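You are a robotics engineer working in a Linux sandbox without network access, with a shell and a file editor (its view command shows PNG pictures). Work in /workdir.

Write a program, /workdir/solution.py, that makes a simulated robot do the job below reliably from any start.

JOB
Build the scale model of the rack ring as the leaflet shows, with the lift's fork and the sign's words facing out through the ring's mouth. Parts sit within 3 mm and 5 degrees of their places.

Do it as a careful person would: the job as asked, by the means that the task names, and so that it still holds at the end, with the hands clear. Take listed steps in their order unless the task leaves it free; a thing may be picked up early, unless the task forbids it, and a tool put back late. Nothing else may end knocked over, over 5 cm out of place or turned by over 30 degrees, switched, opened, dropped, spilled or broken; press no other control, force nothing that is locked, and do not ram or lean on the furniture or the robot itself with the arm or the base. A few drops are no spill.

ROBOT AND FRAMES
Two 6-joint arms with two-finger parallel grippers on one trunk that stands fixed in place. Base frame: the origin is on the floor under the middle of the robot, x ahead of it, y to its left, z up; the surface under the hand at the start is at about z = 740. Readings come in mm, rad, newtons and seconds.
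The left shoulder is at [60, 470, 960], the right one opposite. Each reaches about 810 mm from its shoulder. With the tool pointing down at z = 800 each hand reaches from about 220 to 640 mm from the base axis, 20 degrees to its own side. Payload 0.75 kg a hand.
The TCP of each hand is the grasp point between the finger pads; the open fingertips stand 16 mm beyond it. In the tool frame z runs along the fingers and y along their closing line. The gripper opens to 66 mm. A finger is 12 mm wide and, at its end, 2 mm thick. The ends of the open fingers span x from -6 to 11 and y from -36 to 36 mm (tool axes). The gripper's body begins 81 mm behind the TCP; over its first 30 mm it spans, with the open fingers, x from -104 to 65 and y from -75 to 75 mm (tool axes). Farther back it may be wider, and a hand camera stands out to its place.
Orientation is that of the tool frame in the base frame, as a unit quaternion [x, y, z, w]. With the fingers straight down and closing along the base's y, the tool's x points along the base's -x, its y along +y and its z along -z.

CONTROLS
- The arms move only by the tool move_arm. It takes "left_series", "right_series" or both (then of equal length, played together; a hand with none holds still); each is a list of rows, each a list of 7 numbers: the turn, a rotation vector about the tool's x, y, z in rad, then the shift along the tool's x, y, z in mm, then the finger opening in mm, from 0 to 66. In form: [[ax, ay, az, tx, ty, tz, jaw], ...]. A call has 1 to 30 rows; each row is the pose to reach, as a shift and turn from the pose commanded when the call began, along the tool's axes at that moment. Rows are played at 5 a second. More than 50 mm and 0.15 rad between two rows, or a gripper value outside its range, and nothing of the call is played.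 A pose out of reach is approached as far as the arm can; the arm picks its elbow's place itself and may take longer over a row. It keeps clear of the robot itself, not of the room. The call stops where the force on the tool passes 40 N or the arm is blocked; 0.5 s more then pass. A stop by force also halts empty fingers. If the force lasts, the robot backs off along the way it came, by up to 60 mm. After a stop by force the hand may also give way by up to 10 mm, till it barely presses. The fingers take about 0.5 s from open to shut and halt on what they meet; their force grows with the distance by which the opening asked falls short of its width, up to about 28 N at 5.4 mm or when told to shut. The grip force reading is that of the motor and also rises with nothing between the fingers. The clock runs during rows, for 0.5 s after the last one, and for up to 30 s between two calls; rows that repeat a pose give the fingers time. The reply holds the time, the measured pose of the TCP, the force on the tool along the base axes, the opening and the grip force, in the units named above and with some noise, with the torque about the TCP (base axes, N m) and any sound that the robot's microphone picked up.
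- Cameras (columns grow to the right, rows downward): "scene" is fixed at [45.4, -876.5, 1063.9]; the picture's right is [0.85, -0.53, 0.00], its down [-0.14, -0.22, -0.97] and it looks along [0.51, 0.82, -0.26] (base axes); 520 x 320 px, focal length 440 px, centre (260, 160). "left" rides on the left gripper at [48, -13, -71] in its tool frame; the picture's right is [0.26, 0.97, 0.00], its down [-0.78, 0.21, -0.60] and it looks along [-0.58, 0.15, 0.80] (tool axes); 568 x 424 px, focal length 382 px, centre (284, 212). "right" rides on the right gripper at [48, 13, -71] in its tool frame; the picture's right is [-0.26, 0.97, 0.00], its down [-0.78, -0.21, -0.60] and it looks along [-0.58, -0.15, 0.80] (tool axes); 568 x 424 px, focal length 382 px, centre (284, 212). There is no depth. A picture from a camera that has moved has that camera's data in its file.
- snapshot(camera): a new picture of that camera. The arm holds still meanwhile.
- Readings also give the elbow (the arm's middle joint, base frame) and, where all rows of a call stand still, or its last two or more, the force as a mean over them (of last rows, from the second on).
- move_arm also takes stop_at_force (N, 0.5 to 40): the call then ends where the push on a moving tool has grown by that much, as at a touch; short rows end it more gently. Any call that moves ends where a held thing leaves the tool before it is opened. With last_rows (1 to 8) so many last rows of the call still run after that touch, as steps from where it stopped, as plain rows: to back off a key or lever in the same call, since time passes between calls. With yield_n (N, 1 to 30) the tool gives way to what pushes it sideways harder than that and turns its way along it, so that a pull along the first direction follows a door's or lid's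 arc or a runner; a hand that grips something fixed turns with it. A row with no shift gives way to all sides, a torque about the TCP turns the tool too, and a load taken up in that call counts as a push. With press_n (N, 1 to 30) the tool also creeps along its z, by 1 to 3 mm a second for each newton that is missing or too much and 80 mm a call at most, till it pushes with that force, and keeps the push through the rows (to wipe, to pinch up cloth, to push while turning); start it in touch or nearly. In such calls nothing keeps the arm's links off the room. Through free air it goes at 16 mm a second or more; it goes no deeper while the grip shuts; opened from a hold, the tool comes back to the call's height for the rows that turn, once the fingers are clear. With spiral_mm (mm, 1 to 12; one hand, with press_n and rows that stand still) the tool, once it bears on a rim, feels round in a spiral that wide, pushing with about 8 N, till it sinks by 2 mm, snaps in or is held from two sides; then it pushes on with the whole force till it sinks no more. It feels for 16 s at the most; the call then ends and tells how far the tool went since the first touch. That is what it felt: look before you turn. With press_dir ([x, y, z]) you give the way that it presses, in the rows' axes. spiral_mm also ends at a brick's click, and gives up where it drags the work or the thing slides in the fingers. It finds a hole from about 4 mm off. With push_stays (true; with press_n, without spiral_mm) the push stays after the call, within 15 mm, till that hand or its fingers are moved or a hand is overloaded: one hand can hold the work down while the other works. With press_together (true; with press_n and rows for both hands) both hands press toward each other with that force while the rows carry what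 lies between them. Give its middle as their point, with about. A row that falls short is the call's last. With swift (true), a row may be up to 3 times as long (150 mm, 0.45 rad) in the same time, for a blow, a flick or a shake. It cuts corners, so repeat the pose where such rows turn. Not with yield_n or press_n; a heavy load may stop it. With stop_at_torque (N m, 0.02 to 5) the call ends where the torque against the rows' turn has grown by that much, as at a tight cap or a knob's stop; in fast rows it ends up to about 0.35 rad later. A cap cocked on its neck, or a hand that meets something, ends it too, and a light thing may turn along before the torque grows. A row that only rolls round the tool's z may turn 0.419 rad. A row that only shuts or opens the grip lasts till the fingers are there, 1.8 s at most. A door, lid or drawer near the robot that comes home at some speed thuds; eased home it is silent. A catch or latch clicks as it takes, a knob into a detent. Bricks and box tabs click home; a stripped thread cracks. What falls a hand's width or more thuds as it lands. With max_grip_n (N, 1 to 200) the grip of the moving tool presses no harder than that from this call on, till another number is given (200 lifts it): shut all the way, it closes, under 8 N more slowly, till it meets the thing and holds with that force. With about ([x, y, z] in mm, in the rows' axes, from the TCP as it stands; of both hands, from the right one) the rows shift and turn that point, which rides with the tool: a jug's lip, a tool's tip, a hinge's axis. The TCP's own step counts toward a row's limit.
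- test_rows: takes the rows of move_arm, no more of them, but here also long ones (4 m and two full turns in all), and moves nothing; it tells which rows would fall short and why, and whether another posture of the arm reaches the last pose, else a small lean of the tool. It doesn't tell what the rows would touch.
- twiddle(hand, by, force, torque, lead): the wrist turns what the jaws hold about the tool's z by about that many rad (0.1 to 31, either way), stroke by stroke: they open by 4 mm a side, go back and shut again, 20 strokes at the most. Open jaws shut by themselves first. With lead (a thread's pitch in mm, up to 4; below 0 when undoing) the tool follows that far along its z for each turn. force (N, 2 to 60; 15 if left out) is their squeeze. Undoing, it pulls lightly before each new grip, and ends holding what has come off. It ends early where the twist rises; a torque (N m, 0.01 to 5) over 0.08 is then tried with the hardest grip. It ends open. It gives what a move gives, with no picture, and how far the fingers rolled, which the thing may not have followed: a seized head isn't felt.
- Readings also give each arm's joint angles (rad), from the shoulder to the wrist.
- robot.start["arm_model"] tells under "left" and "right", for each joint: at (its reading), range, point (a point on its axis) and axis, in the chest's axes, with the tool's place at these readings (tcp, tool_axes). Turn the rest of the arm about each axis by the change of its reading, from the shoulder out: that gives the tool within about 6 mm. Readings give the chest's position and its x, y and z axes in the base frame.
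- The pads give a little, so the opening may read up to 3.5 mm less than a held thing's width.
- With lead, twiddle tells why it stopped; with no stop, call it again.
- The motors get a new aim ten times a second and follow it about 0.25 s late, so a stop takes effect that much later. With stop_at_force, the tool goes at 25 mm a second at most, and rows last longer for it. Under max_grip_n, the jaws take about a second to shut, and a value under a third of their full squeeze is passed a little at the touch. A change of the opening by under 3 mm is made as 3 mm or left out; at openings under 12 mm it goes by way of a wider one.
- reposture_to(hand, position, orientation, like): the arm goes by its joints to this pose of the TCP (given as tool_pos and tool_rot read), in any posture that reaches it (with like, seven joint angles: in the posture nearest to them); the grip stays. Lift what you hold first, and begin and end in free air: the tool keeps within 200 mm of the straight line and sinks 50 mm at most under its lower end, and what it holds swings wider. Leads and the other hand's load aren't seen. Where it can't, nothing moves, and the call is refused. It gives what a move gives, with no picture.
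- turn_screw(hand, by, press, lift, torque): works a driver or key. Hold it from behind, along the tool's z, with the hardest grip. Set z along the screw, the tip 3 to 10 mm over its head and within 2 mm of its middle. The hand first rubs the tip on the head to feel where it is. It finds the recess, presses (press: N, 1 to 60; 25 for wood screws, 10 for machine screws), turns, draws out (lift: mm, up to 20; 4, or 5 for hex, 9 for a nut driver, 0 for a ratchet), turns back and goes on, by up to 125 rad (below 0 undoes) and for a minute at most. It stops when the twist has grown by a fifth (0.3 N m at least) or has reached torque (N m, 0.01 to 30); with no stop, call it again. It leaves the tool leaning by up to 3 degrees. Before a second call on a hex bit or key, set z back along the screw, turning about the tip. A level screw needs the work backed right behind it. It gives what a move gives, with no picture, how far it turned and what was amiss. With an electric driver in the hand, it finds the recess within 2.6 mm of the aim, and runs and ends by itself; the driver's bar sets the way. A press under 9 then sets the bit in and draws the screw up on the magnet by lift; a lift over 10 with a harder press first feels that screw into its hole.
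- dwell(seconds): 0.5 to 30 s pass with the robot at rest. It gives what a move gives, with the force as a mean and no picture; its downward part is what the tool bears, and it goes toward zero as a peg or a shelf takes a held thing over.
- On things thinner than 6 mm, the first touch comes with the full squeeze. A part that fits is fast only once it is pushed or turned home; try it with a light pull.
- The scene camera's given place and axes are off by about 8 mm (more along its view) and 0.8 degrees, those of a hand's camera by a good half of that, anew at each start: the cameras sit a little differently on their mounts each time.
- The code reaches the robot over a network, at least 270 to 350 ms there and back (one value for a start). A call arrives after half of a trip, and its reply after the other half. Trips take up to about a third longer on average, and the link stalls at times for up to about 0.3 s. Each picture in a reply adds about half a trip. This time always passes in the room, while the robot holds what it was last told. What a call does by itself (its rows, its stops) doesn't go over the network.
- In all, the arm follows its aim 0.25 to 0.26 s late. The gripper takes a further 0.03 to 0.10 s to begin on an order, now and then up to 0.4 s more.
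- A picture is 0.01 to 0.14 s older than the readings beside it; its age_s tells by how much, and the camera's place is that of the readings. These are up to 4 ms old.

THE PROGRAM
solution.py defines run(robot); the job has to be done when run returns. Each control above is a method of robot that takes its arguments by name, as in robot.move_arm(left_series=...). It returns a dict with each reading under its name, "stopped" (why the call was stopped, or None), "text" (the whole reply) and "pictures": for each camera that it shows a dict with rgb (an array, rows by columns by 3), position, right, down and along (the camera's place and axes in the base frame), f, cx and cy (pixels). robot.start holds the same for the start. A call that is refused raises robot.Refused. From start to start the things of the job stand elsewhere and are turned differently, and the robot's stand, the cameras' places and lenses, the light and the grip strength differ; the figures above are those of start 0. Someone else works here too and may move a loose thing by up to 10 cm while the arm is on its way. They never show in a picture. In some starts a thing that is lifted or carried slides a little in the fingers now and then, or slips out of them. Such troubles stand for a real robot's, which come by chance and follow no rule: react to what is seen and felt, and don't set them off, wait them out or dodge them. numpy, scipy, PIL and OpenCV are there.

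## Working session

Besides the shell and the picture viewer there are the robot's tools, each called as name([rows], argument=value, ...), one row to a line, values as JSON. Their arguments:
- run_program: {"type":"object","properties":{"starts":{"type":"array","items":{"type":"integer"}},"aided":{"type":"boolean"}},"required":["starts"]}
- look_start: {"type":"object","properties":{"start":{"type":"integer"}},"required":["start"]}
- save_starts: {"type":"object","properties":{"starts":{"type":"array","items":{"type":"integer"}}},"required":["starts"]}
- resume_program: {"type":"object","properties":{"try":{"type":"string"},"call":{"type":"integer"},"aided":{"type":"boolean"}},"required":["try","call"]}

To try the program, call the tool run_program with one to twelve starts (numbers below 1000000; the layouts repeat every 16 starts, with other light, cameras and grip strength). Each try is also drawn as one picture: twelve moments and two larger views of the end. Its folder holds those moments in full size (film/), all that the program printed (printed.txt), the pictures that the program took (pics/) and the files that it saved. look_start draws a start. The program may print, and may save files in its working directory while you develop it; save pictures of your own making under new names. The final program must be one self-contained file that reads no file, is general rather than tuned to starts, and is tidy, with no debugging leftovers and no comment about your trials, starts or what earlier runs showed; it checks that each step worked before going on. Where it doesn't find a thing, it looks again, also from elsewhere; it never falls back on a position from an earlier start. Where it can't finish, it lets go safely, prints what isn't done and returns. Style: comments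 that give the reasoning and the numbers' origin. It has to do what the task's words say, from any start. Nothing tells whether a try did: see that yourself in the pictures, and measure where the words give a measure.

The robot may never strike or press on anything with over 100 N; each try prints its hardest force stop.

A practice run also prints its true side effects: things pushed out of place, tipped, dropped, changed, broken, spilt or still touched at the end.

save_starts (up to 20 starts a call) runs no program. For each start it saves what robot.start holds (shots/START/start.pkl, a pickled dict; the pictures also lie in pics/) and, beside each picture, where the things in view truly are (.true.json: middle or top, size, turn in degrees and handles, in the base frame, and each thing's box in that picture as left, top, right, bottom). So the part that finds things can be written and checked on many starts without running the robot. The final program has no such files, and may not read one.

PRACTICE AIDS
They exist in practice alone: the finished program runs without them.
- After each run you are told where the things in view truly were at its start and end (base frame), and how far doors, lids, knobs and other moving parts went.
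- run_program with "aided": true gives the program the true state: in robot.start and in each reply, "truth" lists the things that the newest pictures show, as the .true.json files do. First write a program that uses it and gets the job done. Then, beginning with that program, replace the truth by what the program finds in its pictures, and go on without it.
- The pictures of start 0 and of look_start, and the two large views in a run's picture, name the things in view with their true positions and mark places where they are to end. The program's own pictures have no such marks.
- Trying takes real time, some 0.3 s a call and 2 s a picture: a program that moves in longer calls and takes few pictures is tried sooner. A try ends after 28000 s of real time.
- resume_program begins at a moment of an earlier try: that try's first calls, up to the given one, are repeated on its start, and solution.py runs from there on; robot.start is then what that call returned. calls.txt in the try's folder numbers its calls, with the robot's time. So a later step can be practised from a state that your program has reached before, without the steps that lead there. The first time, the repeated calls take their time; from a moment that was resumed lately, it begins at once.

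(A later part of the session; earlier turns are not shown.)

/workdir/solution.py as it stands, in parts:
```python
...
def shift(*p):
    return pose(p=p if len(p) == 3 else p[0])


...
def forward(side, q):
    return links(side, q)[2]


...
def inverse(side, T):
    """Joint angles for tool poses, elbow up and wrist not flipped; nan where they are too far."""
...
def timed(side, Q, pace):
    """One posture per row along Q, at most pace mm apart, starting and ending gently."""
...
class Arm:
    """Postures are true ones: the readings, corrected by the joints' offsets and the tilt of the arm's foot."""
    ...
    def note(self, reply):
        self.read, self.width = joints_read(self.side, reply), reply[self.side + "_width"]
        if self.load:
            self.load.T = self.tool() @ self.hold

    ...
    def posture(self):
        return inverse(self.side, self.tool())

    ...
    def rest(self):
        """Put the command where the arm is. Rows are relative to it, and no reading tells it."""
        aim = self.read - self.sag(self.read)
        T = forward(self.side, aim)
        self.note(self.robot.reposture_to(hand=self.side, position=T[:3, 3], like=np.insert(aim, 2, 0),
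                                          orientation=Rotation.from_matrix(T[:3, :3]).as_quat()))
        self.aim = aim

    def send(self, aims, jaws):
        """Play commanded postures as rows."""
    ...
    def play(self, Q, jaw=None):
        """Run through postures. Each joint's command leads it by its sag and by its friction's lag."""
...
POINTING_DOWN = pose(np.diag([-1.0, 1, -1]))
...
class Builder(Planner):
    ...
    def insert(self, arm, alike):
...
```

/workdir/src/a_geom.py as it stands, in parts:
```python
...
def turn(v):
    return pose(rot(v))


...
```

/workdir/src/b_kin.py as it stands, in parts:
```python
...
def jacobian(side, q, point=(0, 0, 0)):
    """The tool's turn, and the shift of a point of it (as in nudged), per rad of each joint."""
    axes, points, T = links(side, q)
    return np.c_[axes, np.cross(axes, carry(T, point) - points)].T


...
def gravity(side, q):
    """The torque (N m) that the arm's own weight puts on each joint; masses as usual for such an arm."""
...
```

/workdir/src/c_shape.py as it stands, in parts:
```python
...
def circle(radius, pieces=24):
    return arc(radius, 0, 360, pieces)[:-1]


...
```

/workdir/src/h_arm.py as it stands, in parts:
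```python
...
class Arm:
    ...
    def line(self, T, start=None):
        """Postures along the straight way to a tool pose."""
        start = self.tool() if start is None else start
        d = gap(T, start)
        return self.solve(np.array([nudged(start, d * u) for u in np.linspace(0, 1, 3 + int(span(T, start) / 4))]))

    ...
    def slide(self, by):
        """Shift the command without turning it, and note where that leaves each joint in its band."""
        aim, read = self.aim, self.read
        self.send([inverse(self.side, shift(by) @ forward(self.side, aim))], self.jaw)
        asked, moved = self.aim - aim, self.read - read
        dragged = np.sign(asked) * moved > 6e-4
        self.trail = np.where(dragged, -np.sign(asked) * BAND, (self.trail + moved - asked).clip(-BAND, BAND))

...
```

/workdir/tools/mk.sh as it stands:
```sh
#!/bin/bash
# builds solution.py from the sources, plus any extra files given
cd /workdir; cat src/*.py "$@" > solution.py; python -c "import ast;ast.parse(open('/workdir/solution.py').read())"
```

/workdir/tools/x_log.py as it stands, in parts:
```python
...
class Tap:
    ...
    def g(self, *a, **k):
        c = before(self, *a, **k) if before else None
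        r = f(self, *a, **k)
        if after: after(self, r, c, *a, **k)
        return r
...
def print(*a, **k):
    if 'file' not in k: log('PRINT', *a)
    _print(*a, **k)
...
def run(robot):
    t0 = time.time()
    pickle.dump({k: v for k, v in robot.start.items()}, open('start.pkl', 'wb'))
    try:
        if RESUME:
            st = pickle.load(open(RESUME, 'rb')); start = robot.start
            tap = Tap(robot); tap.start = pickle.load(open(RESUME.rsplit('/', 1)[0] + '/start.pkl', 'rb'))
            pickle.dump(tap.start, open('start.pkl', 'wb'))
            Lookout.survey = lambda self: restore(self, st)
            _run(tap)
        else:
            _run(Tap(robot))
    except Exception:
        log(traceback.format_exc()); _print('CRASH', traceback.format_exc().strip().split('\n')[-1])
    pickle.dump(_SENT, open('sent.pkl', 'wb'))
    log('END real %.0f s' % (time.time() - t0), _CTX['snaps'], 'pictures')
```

```bash
cd /workdir && f(){ grep -B$3 -m$4 "$2" runs/028_start$1/log.txt | cut -c1-175; echo ------; }; f 2 "isn't where" 5 2; f 7 "isn't where" 5 1; f 0 "no clear" 5 1; f 5 "no clear" 4 3;  grep -h "home_in.*False" runs/028_*/log.txt | cut -c1-110
```

```text
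[978 1516s]   travel right to [ 622.57 -252.98  816.13] miss [-0.1  -0.   -0.02 -2.07 -3.01  0.56] width 14.5
[980 1518s] m106  sign 69/0.65 [-0.03 -1.96  1.44  4.86 -2.56  3.14]
[981 1521s]   glide miss [ 0.03  0.23 -0.03 -0.71 -2.4   0.96]
[983 1522s] m107  sign 48/0.54 [ 0.13 -0.83  7.3   1.3   0.2  -1.35]
[984 1526s]   glide miss [-0.04  0.38 -0.11  0.6  -1.82 -3.67]
[984 1526s] PRINT Trouble: the sign isn't where it was.
[984 1526s] ======== ADVANCE sign
[984 1526s] PICK sign right cost 42.0 lean 31 at [ 627.5  -184.38  743.96] spot None
[985 1533s]   travel right to [ 623.62 -219.86  819.42] miss [ 0.    0.08 -0.19 -1.22  1.08 -3.27] width 14.5
[987 1535s] m108  sign 82/0.81 [ 0.01 -0.01 -8.69  1.29 -4.35  2.01]
[988 1537s]   glide miss [-0.16  0.27  0.2   0.52  0.18 -2.11]
[988 1537s] PRINT Trouble: the sign isn't where it was.
------
[630 1015s]   home_in depth 0 True creeps 4 off [ 0.62 -0.16 -0.59 -0.09 -0.59  0.4 ]
[631 1017s]   grip [37.4 31.4 25.4  0.   0. ] width 22.5 force 29.4 moved [-0.03  0.07  0.06  0.1   0.01  0.1 ]
[632 1019s]   grip [31.4 43.4 43.4] width 43.5 force 0.0 moved [-0.01 -0.    0.05  0.13  0.06  0.21]
[634 1020s] m68  plain ra 34/0.81 [-0.07  0.06  7.74 -0.43 -1.12 -0.05]
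[635 1023s]   glide miss [ 0.16 -0.08 -0.24  0.13  0.27  0.71]
[635 1023s] PRINT Trouble: the plain rack section 2 isn't where it was.
------
[468 744s]   home_in depth 0 True creeps 5 off [ 0.05 -0.44  0.03  0.14  0.22 -1.05]
[469 746s]   grip [37.4 31.4 25.4  0.   0. ] width 29.7 force 27.9 moved [ 0.27 -0.19 -0.06  0.85  0.91  0.47]
[470 748s]   glide miss [-0.46  0.43  0.04 -1.77 -0.81 -6.5 ]
[472 749s] m51  plain ra 129/0.82 [ 0.55 -0.09 -0.03  1.34  2.24  0.73]
[472 749s] INSERT plain rack section 1 back
[472 749s] PRINT Trouble: no clear way for the right arm.
------
[586 898s]   glide miss [ 0.04  0.04  0.01 -1.    0.92  0.1 ]
[588 900s] m65  red-foot 171/0.83 [-0.05 -0.03  0.08  0.2   0.29 -0.12]
[588 900s] INSERT red-footed rack section red
[589 904s]   travel right to [ 330.62 -399.96 1010.79] miss [ 0.17 -0.43 -0.12  0.62 -0.46  0.79] width 65.9
[589 904s] PRINT Trouble: no clear way for the left arm.
[589 904s] ======== ADVANCE red
[589 904s] INSERT red-footed rack section red
[589 904s] PRINT Trouble: no clear way for the left arm.
[589 904s] ======== ADVANCE red
[589 904s] INSERT red-footed rack section red
[589 904s] PRINT Trouble: no clear way for the left arm.
------
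[138 272s]   home_in depth 2.5 False creeps 8 off [ 0.27  0.17  1.01 -0.77  1.52 -0.1 ]
[329 503s]   home_in depth 0 False creeps 7 off [-0.98  0.45 -0.81 -1.42 -1.45  6.7 ]
[346 524s]   home_in depth 0 False creeps 7 off [ 0.23 -0.27 -0.05 -0.63  0.46  5.31]
[642 940s]   home_in depth 0 False creeps 4 off [-0.36  0.   -0.42  0.14  0.97  6.14]
[735 1058s]   home_in depth 2.5 False creeps 17 off [ 0.48 -2.18 -0.89  5.17 -2.01 -1.77]
[763 1086s]   home_in depth 2.5 False creeps 14 off [-0.25 -1.8  -0.4   4.55 -1.62 -1.48]
[809 1133s]   home_in depth 2.5 False creeps 14 off [ 0.34 -0.57 -1.01  3.24 -0.31  8.27]
[828 1152s]   home_in depth 2.5 False creeps 12 off [ 0.63 -0.44  0.02  0.7  -0.79  6.  ]
[840 1165s]   home_in depth 2.5 False creeps 5 off [ 0.51  0.72 -0.39 -0.16  0.2   5.56]
[525 839s]   home_in depth 2.5 False creeps 9 off [ 0.87 -0.72 -0.44  0.71  0.72 -0.86]
[137 280s]   home_in depth 2.5 False creeps 9 off [ 0.35  0.68  0.37 -1.01  1.04 -1.15]
[1054 1628s]   home_in depth 2.5 False creeps 19 off [ 0.97  8.85  0.5  -0.38  1.89  2.85]
[864 1293s]   home_in depth 2.5 False creeps 15 off [ 1.6  -1.73  0.16  0.25  1.06 -0.43]
[893 1323s]   home_in depth 2.5 False creeps 22 off [ 0.92  0.32 -0.    0.82  0.51 -0.8 ]
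[918 1349s]   home_in depth 2.5 False creeps 18 off [ 0.5  -0.55  0.16  0.19  0.79 -0.79]
[938 1370s]   home_in depth 2.5 False creeps 13 off [-0.07  0.27  0.08  0.88  2.27 -1.17]
[962 1394s]   home_in depth 2.5 False creeps 17 off [ 0.18  0.6  -0.82  0.39  0.88 -1.08]
[980 1413s]   home_in depth 2.5 False creeps 11 off [ 0.22 -0.91  0.03  0.71  0.83 -0.55]
[997 1431s]   home_in depth 2.5 False creeps 10 off [ 0.19  0.63  0.31  1.23  0.98 -0.4 ]
[1025 1460s]   home_in depth 2.5 False creeps 14 off [ 0.46 -0.45  0.11  0.05  0.81 -0.39]
[1041 1477s]   home_in depth 2.5 False creeps 9 off [ 0.78 -0.04 -0.04  0.39  1.56 -0.68]
[1079 1520s]   home_in depth 2.5 False creeps 15 off [ 0.72 -0.38  0.32  0.81  0.15 -0.33]
[1101 1543s]   home_in depth 2.5 False creeps 15 off [ 1.36 -0.05  0.22  0.16  1.09 -0.38]
[1118 1560s]   home_in depth 2.5 False creeps 10 off [ 0.08  0.29 -0.11  1.3   1.39 -0.36]
[1140 1583s]   home_in depth 2.5 False creeps 8 off [ 2.04 -0.71  0.04  0.63  1.25 -0.39]
[225 414s]   home_in depth 2.5 False creeps 2 off [-0.21 -0.56  0.58 -1.84  1.18 11.37]
[235 425s]   home_in depth 2.5 False creeps 3 off [ 0.96  0.72  0.05 -1.97  3.32 10.16]
[248 440s]   home_in depth 2.5 False creeps 6 off [-0.1  -0.37  0.62 -0.66  2.61  7.88]
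[280 476s]   home_in depth 2.5 False creeps 9 off [ 0.55  1.07  0.11 -1.01 -0.32 -0.07]
[660 1055s]   home_in depth 0 False creeps 5 off [ 0.47 -0.39 -0.33 -0.37 -0.15  7.05]
[825 1271s]   home_in depth 2.5 False creeps 13 off [ 0.07 -2.22 -0.16  4.4  -1.93 -1.22]
[971 1464s]   home_in depth 0 False creeps 5 off [ 0.2  -0.3   0.19  0.72  2.22 12.82]
[1068 1598s]   home_in depth 0 False creeps 10 off [ 0.38 -0.89  0.19 -0.08  0.67  0.92]
[1089 1623s]   home_in depth 0 False creeps 11 off [ 0.28 -0.85 -0.41  0.4   0.17  1.02]
[1108 1646s]   home_in depth 0 False creeps 9 off [ 0.35 -0.7   0.34  0.69  0.84  1.3 ]
[1129 1672s]   home_in depth 0 False creeps 11 off [ 0.07 -0.21 -0.28 -0.01  0.06  0.94]
[1149 1697s]   home_in depth 0 False creeps 10 off [ 0.58 -0.49  0.01 -0.79  0.81  1.  ]
[1180 1734s]   home_in depth 0 False creeps 21 off [ 2.   -0.97  1.13 -0.51  0.29  1.05]
[1200 1758s]   home_in depth 0 False creeps 10 off [ 0.85 -0.73  0.22 -0.49  0.69  0.88]
[1220 1783s]   home_in depth 0 False creeps 10 off [-0.54 -0.26  0.15  0.28  0.43  0.89]
[1374 2005s]   home_in depth 2.5 False creeps 18 off [ 1.36  1.24 -0.47 -0.35  0.24  1.91]
```

```bash
cd /workdir && cat > /tmp/t23.py <<'E'
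import pickle,glob,sys,numpy as np
exec(open('src/a_geom.py').read()); exec(open('src/b_kin.py').read())
np.set_printoptions(precision=1,suppress=True,linewidth=200)
SAG = np.array([0, 2.7, 2.7, 9, 9, 0]) / 1000
import re
seqs=[]
for f in sorted(glob.glob('runs/028_*/sent.pkl')):
    S=pickle.load(open(f,'rb')); last={}; cur=None
    H={}
    for l in open(f.replace('sent.pkl','log.txt')):
        m=re.match(r'\[(\d+) .*creep .*\[([^\]]*)\]$',l.strip())
        if m: H[int(m[1])]=float(m[2].split()[-1])
    for i,(n,side,kind,aim,read,bias,trail,load) in enumerate(S):
        if kind=='creep' and H.get(n,0)>1.5:
            if cur is None: cur=dict(run=f[5:-9],side=side,load=load,n=n,pre=[x for x in S[max(0,i-4):i] if x[1]==side and x[2]!='look'],rows=[last[side]]); seqs.append(cur)
            cur['rows'].append((aim,read))
        elif kind!='look' : cur=None
        if aim is not None: last[side]=aim,read
pickle.dump(seqs,open('/tmp/seqs.pkl','wb'))
print(len(seqs),sum(len(s['rows'])-1 for s in seqs))
import cv2
img=np.full((900,1500,3),255,np.uint8)
same=[[] for _ in range(6)]; rev=[[] for _ in range(6)]
for s in seqs:
    A=np.array([r[0] for r in s['rows']]); R=np.array([r[1] for r in s['rows']]); g=gravity(s['side'],R[0])
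    lag=(R-A)*1e3; mv=np.diff(R,axis=0)*1e3; ask=np.diff(A,axis=0)*1e3
    for j in range(6):
        prev=None
        for k in range(len(mv)):
            if abs(mv[k,j])>1.0 and mv[k,j]*ask[k,j]>0:
                if prev is not None:
                    (same if prev[0]==np.sign(mv[k,j]) else rev)[j].append((-np.sign(mv[k,j])*(lag[k+1,j]-prev[1]),g[j],abs(mv[k,j]),R[0][4],R[0][2],s['run'],s['side']))
                prev=np.sign(mv[k,j]),lag[k+1,j]
for j in range(6):
    a=np.array([x[:5] for x in same[j]]); b=np.array([x[:5] for x in rev[j]])
    print(j,'same',len(a),np.percentile(a[:,0],[5,25,50,75,95]),'rev',len(b),np.percentile(b[:,0],[5,25,50,75,95]),'corr g %.2f mv %.2f q5 %.2f q3 %.2f'%tuple(np.corrcoef(np.c_[b[:,0],abs(b[:,1]),b[:,2:]].T)[0,1:]))
    print('    ',[(r[9:],sd[0],round(float(np.median(v)),1),len(v)) for r in sorted({x[5] for x in rev[j]}) for sd in ('left','right') for v in [[x[0] for x in rev[j] if x[5]==r and x[6]==sd]] if len(v)>2])
E
python /tmp/t23.py
```

```text
240 1021
0 same 47 [-2.3 -1.6 -1.2 -0.6  0.8] rev 98 [ 8.8  9.9 10.7 11.8 12.5] corr g nan mv -0.63 q5 -0.12 q3 -0.19
     [('0', 'l', 10.1, 3), ('0', 'r', 11.7, 4), ('1', 'l', 11.5, 6), ('1', 'r', 12.0, 6), ('13', 'l', 11.0, 4), ('13', 'r', 9.6, 14), ('2', 'l', 10.9, 12), ('2', 'r', 11.5, 15), ('5', 'l', 10.7, 4), ('5', 'r', 11.4, 14), ('7', 'l', 11.9, 3), ('7', 'r', 10.6, 13)]
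1 same 178 [-2.9 -1.  -0.   1.2  3.1] rev 2 [ 4.7  8.6 13.4 18.2 22. ] corr g 1.00 mv 1.00 q5 -1.00 q3 -1.00
     []
2 same 354 [-6.6 -2.5 -0.9  1.3  4.9] rev 62 [ 7.6 13.1 15.6 18.3 21.7] corr g 0.19 mv -0.17 q5 -0.07 q3 0.03
     [('0', 'r', 18.3, 5), ('1', 'l', 15.0, 9), ('1', 'r', 17.7, 5), ('13', 'r', 17.6, 3), ('2', 'l', 18.4, 5), ('2', 'r', 16.0, 9), ('5', 'r', 17.1, 9), ('7', 'r', 13.1, 13)]
3 same 164 [-3.2 -1.3 -0.3  0.7  2.5] rev 76 [1.4 3.5 4.7 5.8 8.5] corr g 0.19 mv 0.21 q5 -0.22 q3 -0.05
     [('0', 'r', 3.2, 3), ('1', 'l', 5.3, 5), ('1', 'r', 7.5, 7), ('2', 'l', 4.5, 8), ('2', 'r', 5.1, 19), ('5', 'l', 5.3, 4), ('7', 'l', 3.6, 5), ('7', 'r', 4.4, 23)]
4 same 449 [-3.8 -1.4 -0.1  1.4  3.5] rev 137 [-0.7  2.5  3.8  5.1  7.6] corr g -0.04 mv -0.10 q5 -0.12 q3 0.14
     [('0', 'l', 2.9, 3), ('0', 'r', 4.5, 6), ('1', 'l', 3.7, 11), ('1', 'r', 3.7, 14), ('13', 'r', 4.3, 9), ('2', 'l', 4.6, 15), ('2', 'r', 4.6, 24), ('5', 'l', 3.1, 5), ('5', 'r', 3.6, 19), ('7', 'l', 1.5, 6), ('7', 'r', 3.1, 25)]
5 same 218 [-3.9 -1.2 -0.3  0.8  3. ] rev 112 [ 5.9  8.7 10.2 12.2 15.5] corr g -0.05 mv 0.04 q5 -0.40 q3 0.03
     [('0', 'r', 11.8, 4), ('1', 'l', 13.5, 7), ('1', 'r', 8.8, 12), ('13', 'r', 8.5, 14), ('2', 'l', 10.4, 11), ('2', 'r', 12.6, 18), ('5', 'l', 12.4, 4), ('5', 'r', 9.0, 14), ('7', 'l', 10.2, 6), ('7', 'r', 10.6, 20)]
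numpy/lib/_function_base_impl.py:3065: RuntimeWarning: invalid value encountered in divide
  c /= stddev[:, None]
numpy/lib/_function_base_impl.py:3066: RuntimeWarning: invalid value encountered in divide
  c /= stddev[None, :]
```

```bash
cd /workdir && g(){ awk -v a=$2 -v b=$3 '{n=substr($1,2)+0} n>=a&&n<=b' runs/028_start$1/log.txt | cut -c1-165; }; g 1 716 736;  python /tmp/t22.py 028_start1 719 735 | cut -d'l' -f1-3 | sed 's/trail.*//' ; g 7 219 226
```

```text
[718 1040s] m80  board 180/0.34 55/0.75 [-0.17  0.39  0.09  0.7   0.12 -0.14] | plain ra 140/0.65 128/0.84 [ 0.17 -0.15 -0.13  0.45  0.28 -0.08]
[719 1042s]     creep [ 0.56 -0.2  -5.4 ] -> [ 0.82 -1.15 -0.15] F [5.0, -4.0, 0.5] [ 0.5  -0.5  -0.25  0.79 -0.16  8.41]
[720 1043s]     creep [-0.32  0.28 -0.16] -> [-0.84  0.68 -2.66] F [5.4, -5.8, -0.4] [ 0.51 -0.31 -0.27 -0.64  0.01  5.75]
[721 1044s]     creep [-0.16 -0.32 -4.04] -> [ 0.06 -0.29 -1.97] F [4.7, -2.9, -0.2] [ 0.44 -0.52 -0.32 -0.03 -0.34  3.77]
[722 1045s]     creep [ 1.16  1.6  -2.4 ] -> [ 0.13 -0.14 -0.63] F [3.6, -3.6, -0.2] [ 0.42 -0.63 -0.34  0.38 -0.43  3.14]
[723 1046s]     creep [ 0.76  1.36 -1.36] -> [-0.26  0.04 -1.35] F [4.2, -3.7, 0.1] [ 0.44 -0.67 -0.4   0.24 -0.51  1.8 ]
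[724 1047s]     creep [ 1.4  2.  -1.8] -> [1.1  0.52 0.01] F [3.4, -2.9, 1.1] [ 0.49 -0.78 -0.54  1.14  0.6   1.83]
[725 1048s]     creep [-4.36 -4.64  2.72] -> [-0.62  0.8  -1.33] F [4.9, -3.4, 0.0] [ 0.53 -0.6  -0.54 -0.13  1.04  0.5 ]
[726 1049s]     creep [-0.44 -0.92 -2.28] -> [-1.01 -0.73 -0.48] F [1.4, -0.8, -0.1] [ 0.51 -0.53 -0.55 -0.75 -0.14  0.01]
[727 1050s]     creep [ 0.    0.   -4.36] -> [ 0.87 -0.85  0.44] F [2.5, -1.3, 0.4] [ 0.42 -0.9  -0.54  1.12 -0.58  0.45]
[728 1050s]     creep [-0.44  0.6   1.76] -> [-0.85  0.18 -1.46] F [3.2, -2.6, 0.6] [ 0.47 -0.8  -0.52  0.1  -0.78 -1.  ]
[729 1052s]     creep [ 1.16  1.   -4.04] -> [ 0.71 -0.67 -0.5 ] F [4.4, -5.0, 3.4] [ 0.4  -1.14 -0.58  1.71 -1.11 -1.5 ]
[730 1052s]     creep [-0.12  0.04 -1.36] -> [ 0.18 -0.28 -0.14] F [2.0, -2.8, 3.0] [ 0.38 -1.28 -0.6   2.29 -1.31 -1.63]
[731 1054s]     creep [-0.12  0.04 -1.36] -> [ 0.27 -0.23 -0.16] F [3.9, -3.5, 4.0] [ 0.34 -1.39 -0.59  2.84 -1.44 -1.79]
[732 1054s]     creep [-0.12  0.04 -1.36] -> [ 0.13 -0.39  0.03] F [3.6, -4.0, 6.7] [ 0.46 -1.67 -0.71  3.71 -1.49 -1.71]
[733 1056s]     creep [ 0.    0.16 -1.36] -> [-0.11 -0.43 -0.01] F [3.3, -3.1, 5.3] [ 0.54 -1.81 -0.81  4.14 -1.77 -1.69]
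[734 1056s]     creep [-0.12  0.04 -1.36] -> [ 0.04 -0.03  0.06] F [4.9, -4.0, 5.6] [ 0.51 -2.05 -0.86  4.67 -1.83 -1.61]
[735 1058s]     creep [-0.12  0.04 -1.36] -> [ 0.15 -0.24 -0.17] F [3.6, -3.8, 7.7] [ 0.48 -2.18 -0.89  5.17 -2.01 -1.77]
[735 1058s]   home_in depth 2.5 False creeps 17 off [ 0.48 -2.18 -0.89  5.17 -2.01 -1.77]
[736 1059s]   glide miss [-0.02  0.08  0.1   0.65  0.59 -0.35]
719 l creep ask [ -0.4   6.4   6.1  -0.3 -12.5   0.4] mv [  0.3  -0.7   4.2   0.1 -12.3   0. ] lag [ -5.3   4.5 -12.5   3.2   9.6  -0.6] trai
720 l creep ask [ 0.  -2.1  4.5 -0.1 -2.4  0.2] mv [-0.  -0.5  9.   0.4 -5.2  0.1] lag [-5.4  6.1 -8.   3.7  6.8 -0.7] trai
721 l creep ask [  0.6   3.4   7.2  -0.6 -10.5   1.5] mv [  0.1  -0.5   8.6   0.2 -11.9   0.1] lag [-5.9  2.2 -6.6  4.5  5.4 -2.1] trai
722 l creep ask [-3.5  0.7  6.7  1.3 -7.6 -3.5] mv [-0.  -0.2  3.  -0.2 -4.8  0. ] lag [ -2.4   1.3 -10.3   3.1   8.2   1.5] trai
723 l creep ask [-2.7 -0.7  5.9  1.  -5.3 -2.8] mv [ 0.2 -0.5  5.8 -0.3 -6.  -0.4] lag [  0.5   1.4 -10.3   1.8   7.5   3.8] trai
724 l creep ask [-4.3  0.   6.   1.7 -6.3 -4.6] mv [-1.9  0.7 -0.9  0.5 -1.7 -4.7] lag [  2.9   2.1 -17.2   0.6  12.1   3.7] trai
725 l creep ask [11.4 -2.9 -3.6 -4.8  7.3 12.7] mv [-0.3 -1.3  6.1 -0.1 -1.8 -0. ] lag [-8.7  3.8 -7.5  5.3  3.1 -9. ] trai
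726 l creep ask [ 1.7  3.3  1.5 -1.  -4.7  2.4] mv [ 2.   0.2  1.  -0.2  0.1  2. ] lag [-8.5  0.7 -8.   6.   7.9 -9.4] trai
727 l creep ask [  0.    3.6   7.9  -0.5 -11.5   0.9] mv [ 0.   0.   0.2 -0.3 -6.8  0.8] lag [ -8.5  -2.9 -15.7   6.2  12.5  -9.4] trai
728 l creep ask [-0.3 -5.1  3.7  0.2  1.4 -0.4] mv [ 1.  -0.7  5.8 -1.2 -3.   1.9] lag [ -7.3   1.5 -13.6   4.8   8.1  -7.1] trai
729 l creep ask [-2.7  4.4  5.3  0.8 -9.9 -2.4] mv [-0.1  0.2  3.  -0.1 -9.3 -0.4] lag [ -4.6  -2.8 -15.9   3.9   8.7  -5.1] trai
730 l creep ask [ 0.1  0.7  3.4 -0.2 -4.   0.4] mv [ 0.1 -0.3  1.8 -0.1 -3.9  0. ] lag [ -4.6  -3.8 -17.5   4.    8.8  -5.4] trai
731 l creep ask [ 0.1  0.7  3.3 -0.2 -4.   0.4] mv [-0.1  0.3  0.5  0.  -2.7  0.3] lag [ -4.8  -4.1 -20.4   4.2  10.   -5.5] trai
732 l creep ask [ 0.1  0.7  3.3 -0.2 -4.   0.4] mv [ 1.  -1.9  4.9 -3.2 -7.4  0.1] lag [ -3.9  -6.8 -18.7   1.2   6.6  -5.8] trai
733 l creep ask [-0.2  0.8  3.2 -0.1 -3.9  0.1] mv [ 1.1 -0.8  2.3 -2.  -3.6  0. ] lag [ -2.6  -8.3 -19.6  -0.7   6.9  -5.8] trai
734 l creep ask [ 0.1  0.8  3.2 -0.2 -3.9  0.4] mv [ 0.  -3.3  7.3 -0.6 -8.2 -0.1] lag [ -2.7 -12.4 -15.5  -1.1   2.6  -6.3] trai
735 l creep ask [ 0.1  0.8  3.2 -0.2 -3.9  0.4] mv [ 0.  -0.4  1.9  0.1 -3.8 -0.3] lag [ -2.8 -13.5 -16.8  -0.8   2.7  -7. ] trai
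[219 408s]    slide [-0. -0. -2.] -> [-2.35 -0.12 -7.55] F [-7.5, -5.0, 0.5] z 782.6
[219 408s]   poised [-0.41 -0.17 -0.1   1.07 -0.89  4.09]
[223 411s] m19  board 453/0.85 243/0.88 [ 0.01 -0.03  0.01  0.13  0.1  -0.28] | pedestal 64/0.85 30/0.70 [-0.04 -0.37 -1.05  0.11 -0.   -0.38] | mast 100/0.74 86/0.8
[224 413s]     creep [2.4  1.8  3.44] -> [2.54 0.77 3.67] F [-8.5, -6.4, 1.0] [-0.04 -0.31  1.08  0.61  2.62  8.15]
[225 414s]     creep [-5.84  6.6   7.92] -> [-1.25  2.81  3.26] F [-5.9, -5.2, -0.3] [-0.21 -0.56  0.58 -1.84  1.18 11.37]
[225 414s]   home_in depth 2.5 False creeps 2 off [-0.21 -0.56  0.58 -1.84  1.18 11.37]
[226 416s]   glide miss [-0.36  0.19 -0.11  0.25 -0.26 -5.1 ]
```

```bash
cd /workdir && cp solution.py /tmp/sol_028.py && mkdir -p keep && cp -r src keep/src_028 && cat > tools/x_steps.py <<'E'


import pickle
def run(robot):
    arm = Arm(robot, "right"); arm.rest(); out = []
    for name, T in (("near", shift(420, -330, 960) @ POINTING_DOWN), ("far", shift(600, -330, 950) @ POINTING_DOWN)):
        q0 = inverse("right", T)
        arm.play(timed("right", np.linspace(arm.posture(), q0, 30), 25))
        base = arm.aim.copy()
        amp = np.array([14, 20, 18, 10, 10, 14]) / 1000; period = np.array([30, 44, 36, 20, 26, 24])
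        for mode in ("joints", "rows"):
            for k in range(70):
                ph = (k / period + 0.25) % 1
                aim = base + amp * (4 * np.minimum(ph, 1 - ph) - 1)
                if mode == "rows":
                    arm.send([aim], 66); clock = 0
                else:
                    Tt = forward("right", aim)
                    r = robot.reposture_to(hand="right", position=Tt[:3, 3], like=np.insert(aim, 2, 0), orientation=Rotation.from_matrix(Tt[:3, :3]).as_quat())
                    arm.note(r); arm.aim = aim; clock = r["clock"]
                    if k == 3: print(r["text"][:300])
                out.append((name, mode, clock, aim, arm.read))
    pickle.dump(out, open("steps.pkl", "wb"))
E
tools/mk.sh tools/x_steps.py
```

```text
(no output)
```

run_program(starts=[4], aided=true)

```text
start 4: the program ran to its end; ended at 294 s after 283 calls; force stops 0; side effects: none; picture: runs/029_start4/film.png
truly, at the start (base frame, mm): model board middle [432.0, -91.0, 750.0], turned -84.0 degrees; red footed rack section middle [574.0, 293.0, 800.0], turned -20.0 degrees; rack section middle [291.0, 316.0, 794.0], turned 28.0 degrees; rack section middle [408.0, 160.0, 794.0], turned -95.0 degrees; rack section middle [561.0, 129.0, 794.0], turned -20.0 degrees; green footed rack section middle [574.0, -486.0, 800.0], turned -31.0 degrees; model pedestal middle [272.0, -334.0, 753.0], turned 11.0 degrees; model lift mast middle [457.0, -330.0, 788.0], turned -90.0 degrees; model lift fork middle [580.0, -370.0, 749.0], turned 43.0 degrees; model bin middle [302.0, -402.0, 748.0], turned -11.0 degrees; model tie beam middle [453.0, -522.0, 744.0], turned -70.0 degrees; model sign middle [519.0, -330.0, 760.0],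 turned -90.0 degrees
truly, at the end (base frame, mm): model board middle [432.0, -91.0, 750.0], turned -84.0 degrees; red footed rack section middle [574.0, 293.0, 800.0], turned -20.0 degrees; rack section middle [291.0, 316.0, 794.0], turned 28.0 degrees; rack section middle [408.0, 160.0, 794.0], turned -95.0 degrees; rack section middle [561.0, 129.0, 794.0], turned -20.0 degrees; green footed rack section middle [574.0, -486.0, 800.0], turned -31.0 degrees; model pedestal middle [272.0, -334.0, 753.0], turned 11.0 degrees; model lift mast middle [457.0, -330.0, 788.0], turned -90.0 degrees; model lift fork middle [580.0, -370.0, 749.0], turned 43.0 degrees; model bin middle [302.0, -402.0, 748.0], turned -11.0 degrees; model tie beam middle [453.0, -522.0, 744.0], turned -70.0 degrees; model sign middle [519.0, -330.0, 760.0], turned -90.0 degrees; leaflet middle [745.0, -151.0, 873.0], turned -94.0 degrees
clock: 7.2
left_tool_pos: [287.1, -21.7, 946.4]
left_tool_rot: [0.004, 1.0, 0.009, -0.004]
left_contact_force: [1.9, -3.0, 0.5]
left_ft_torque: [0.09, -0.01, 0.04]
left_width: 66.0
left_finger_force: 0.1
left_joint angles: [1.138, 0.737, 0.0, 0.82, 0.002, 1.606, 1.129]
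left_elbow: [163.1, 247.0, 114
clock: 153.6
left_tool_pos: [287.1, -21.2, 947.4]
left_tool_rot: [0.004, 1.0, 0.009, -0.004]
left_contact_force: [0.7, -0.2, -0.6]
left_ft_torque: [0.03, 0.01, 0.01]
left_width: 66.0
left_finger_force: 0.1
left_joint angles: [1.138, 0.733, 0.0, 0.824, 0.002, 1.604, 1.127]
left_elbow: [163.1, 248.0,
```

```bash
cd /workdir && cat > /tmp/t24.py <<'E'
import pickle,sys,numpy as np,cv2
out=pickle.load(open(f'runs/{sys.argv[1]}/steps.pkl','rb'))
groups=list(dict.fromkeys((o[0],o[1]) for o in out))
img=np.full((230*len(groups),1500,3),255,np.uint8)
for r,g in enumerate(groups):
    rows=[o for o in out if o[:2]==g]; A=np.array([o[3] for o in rows])*1e3; R=np.array([o[4] for o in rows])*1e3
    print(g,np.round(R[0]/1e3,2),np.diff([o[2] for o in rows]).mean())
    for j in range(6):
        x=(A[:,j]-A[:,j].mean())*5+125+250*j; y=-(R[:,j]-R[:,j].mean())*5+115+230*r
        P=np.c_[x,y].astype(np.int32); cv2.polylines(img,[P],False,(200,120,0),1,cv2.LINE_AA)
        for p in P: cv2.circle(img,tuple(int(v) for v in p),2,(0,0,200),-1)
        cv2.putText(img,f'{g[0]} {g[1]} j{j}',(250*j+5,230*r+14),0,0.45,(0,0,0))
cv2.imwrite('view/a.png',img)
E
python /tmp/t24.py 029_start4
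```

```text
('near', 'joints') [0.37 0.14 1.74 0.   1.27 0.37] 1.0159420289855072
('near', 'rows') [0.38 0.15 1.74 0.   1.26 0.37] 0.0
('far', 'joints') [ 0.25  0.82  0.66 -0.01  1.67  0.25] 1.0188405797101452
('far', 'rows') [ 0.25  0.83  0.66 -0.    1.66  0.24] 0.0
```

View /workdir/view/a.png

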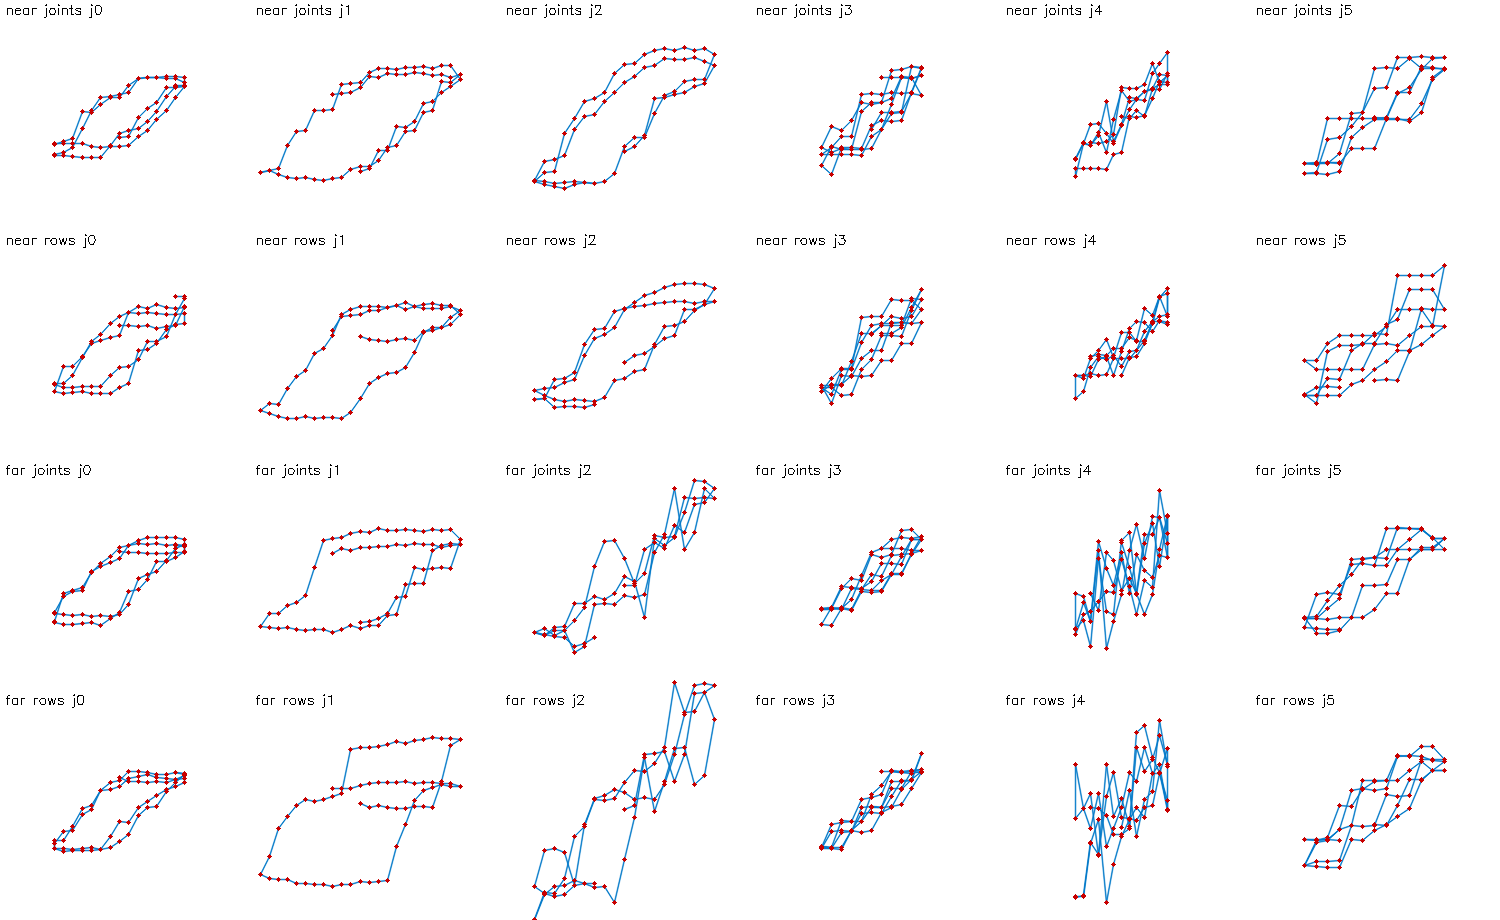

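```bash
cd /workdir && cat > tools/x_steps.py <<'E'


import pickle
def run(robot):
    arm = Arm(robot, "right"); arm.rest(); out = []
    note = arm.note; last = {}
    def spy(r): last["r"] = r; note(r)
    arm.note = spy
    def keep(name, mode):
        r = last["r"]; out.append((name, mode, r["clock"], arm.aim, arm.read, np.r_[r["right_ft_torque"], r["right_contact_force"]]))
    def jump(aim):
        Tt = forward("right", aim)
        arm.note(robot.reposture_to(hand="right", position=Tt[:3, 3], like=np.insert(aim, 2, 0), orientation=Rotation.from_matrix(Tt[:3, :3]).as_quat())); arm.aim = aim
    for name, T in (("far", shift(590, -330, 950) @ POINTING_DOWN),):
        q0 = inverse("right", T)
        arm.play(timed("right", np.linspace(arm.posture(), q0, 30), 25))
        base = arm.aim.copy()
        for k in range(10): jump(base); keep(name, "same joints")
        for k in range(10): arm.send([base], 66); keep(name, "same rows")
        for k in range(6): arm.note(robot.dwell(seconds=0.5)); keep(name, "dwell")
        for axis in (0, 2):
            for step in (0.3, 1.3):
                jump(base)
                for k in range(40):
                    arm.slide(np.eye(3)[axis] * step * (1 if k < 20 else -1) * (-1 if axis == 0 else 1)); keep(name, f"shift {axis} {step}")
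        for axis in (1, 2):
            jump(base)
            for k in range(40):
                arm.send([inverse("right", forward("right", arm.aim) @ turn(np.eye(3)[axis] * 0.002 * (1 if k < 20 else -1)))], 66); keep(name, f"turn {axis}")
        amp = np.array([14, 20, 18, 10, 10, 14]) / 1000; period = np.array([30, 44, 36, 20, 26, 24])
        for mode in ("joints", "rows"):
            for k in range(50):
                ph = (k / period + 0.25) % 1
                aim = base + amp * (4 * np.minimum(ph, 1 - ph) - 1)
                arm.send([aim], 66) if mode == "rows" else jump(aim)
                keep(name, mode)
    pickle.dump(out, open("steps.pkl", "wb"))
E
tools/mk.sh tools/x_steps.py
```

```text
(no output)
```

run_program(starts=[4], aided=true)

```text
start 4: the program ran to its end; ended at 387 s after 374 calls; force stops 0; side effects: none; picture: runs/030_start4/film.png
truly, at the start (base frame, mm): model board middle [432.0, -91.0, 750.0], turned -84.0 degrees; red footed rack section middle [574.0, 293.0, 800.0], turned -20.0 degrees; rack section middle [291.0, 316.0, 794.0], turned 28.0 degrees; rack section middle [408.0, 160.0, 794.0], turned -95.0 degrees; rack section middle [561.0, 129.0, 794.0], turned -20.0 degrees; green footed rack section middle [574.0, -486.0, 800.0], turned -31.0 degrees; model pedestal middle [272.0, -334.0, 753.0], turned 11.0 degrees; model lift mast middle [457.0, -330.0, 788.0], turned -90.0 degrees; model lift fork middle [580.0, -370.0, 749.0], turned 43.0 degrees; model bin middle [302.0, -402.0, 748.0], turned -11.0 degrees; model tie beam middle [453.0, -522.0, 744.0], turned -70.0 degrees; model sign middle [519.0, -330.0, 760.0], turned -90.0 degrees
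truly, at the end (base frame, mm): model board middle [432.0, -91.0, 750.0], turned -84.0 degrees; red footed rack section middle [574.0, 293.0, 800.0], turned -20.0 degrees; rack section middle [291.0, 316.0, 794.0], turned 28.0 degrees; rack section middle [408.0, 160.0, 794.0], turned -95.0 degrees; rack section middle [561.0, 129.0, 794.0], turned -20.0 degrees; green footed rack section middle [574.0, -486.0, 800.0], turned -31.0 degrees; model pedestal middle [272.0, -334.0, 753.0], turned 11.0 degrees; model lift mast middle [457.0, -330.0, 788.0], turned -90.0 degrees; model lift fork middle [580.0, -370.0, 749.0], turned 43.0 degrees; model bin middle [302.0, -402.0, 748.0], turned -11.0 degrees; model tie beam middle [453.0, -522.0, 744.0], turned -70.0 degrees; model sign middle [519.0, -330.0, 760.0], turned -90.0 degrees; leaflet middle [745.0, -151.0, 873.0], turned -94.0 degrees
```

```bash
cd /workdir && cat > /tmp/t25.py <<'E'
import pickle,sys,numpy as np,cv2
exec(open('src/a_geom.py').read()); exec(open('src/b_kin.py').read())
np.set_printoptions(precision=1,suppress=True,linewidth=200)
out=pickle.load(open(f'runs/{sys.argv[1]}/steps.pkl','rb'))
A=np.array([o[3] for o in out]); R=np.array([o[4] for o in out]); W=np.array([o[5] for o in out]); M=np.array([o[1] for o in out])
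tau=np.array([(jacobian('right',r)*np.r_[1,1,1,1e-3,1e-3,1e-3][:,None]).T@w for r,w in zip(R,W)])
lag=(R-A)*1e3
K=[]
for j in range(6):
    m=M=='joints'; c=np.polyfit(tau[m,j],lag[m,j],1); K.append(c); print(j,c,'res',np.std(lag[m,j]-np.polyval(c,tau[m,j])).round(2),'tau sd',tau[m,j].std().round(3), 'dwell sd',tau[M=='dwell',j].std().round(3))
img=np.full((900,1500,3),255,np.uint8)
for j in range(6):
    y0=75+150*j
    k=[3,2.7,2.7,9,9,9][j]
    for v,col in ((A[:,j]*1e3-A[0,j]*1e3,(0,0,0)),((R[:,j]-R[0,j])*1e3,(200,120,0)),((R[:,j]*1e3-k*tau[:,j])-(R[0,j]*1e3-k*tau[0,j]),(0,0,220))):
        cv2.polylines(img,[np.c_[np.arange(len(v))*4+5,y0-np.clip(v*2,-74,74)].astype(np.int32)],False,col,1,cv2.LINE_AA)
for i in range(len(M)):
    if i==0 or M[i]!=M[i-1]: cv2.line(img,(i*4+3,0),(i*4+3,900),(190,190,190)); cv2.putText(img,M[i][-9:],(i*4+5,12+(i%20)),0,0.4,(0,0,0))
cv2.imwrite('view/a.png',img)
E
python /tmp/t25.py 030_start4
```

```text
0 [3.3 0.3] res 5.25 tau sd 0.284 dwell sd 0.092
1 [ 0.6 25.1] res 9.56 tau sd 0.839 dwell sd 0.208
2 [0.4 9.8] res 4.27 tau sd 1.432 dwell sd 0.17
3 [ 1.3 -0.1] res 2.9 tau sd 0.111 dwell sd 0.035
4 [2.4 1.4] res 3.73 tau sd 1.162 dwell sd 0.13
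5 [69.  -1.2] res 3.03 tau sd 0.041 dwell sd 0.021
```

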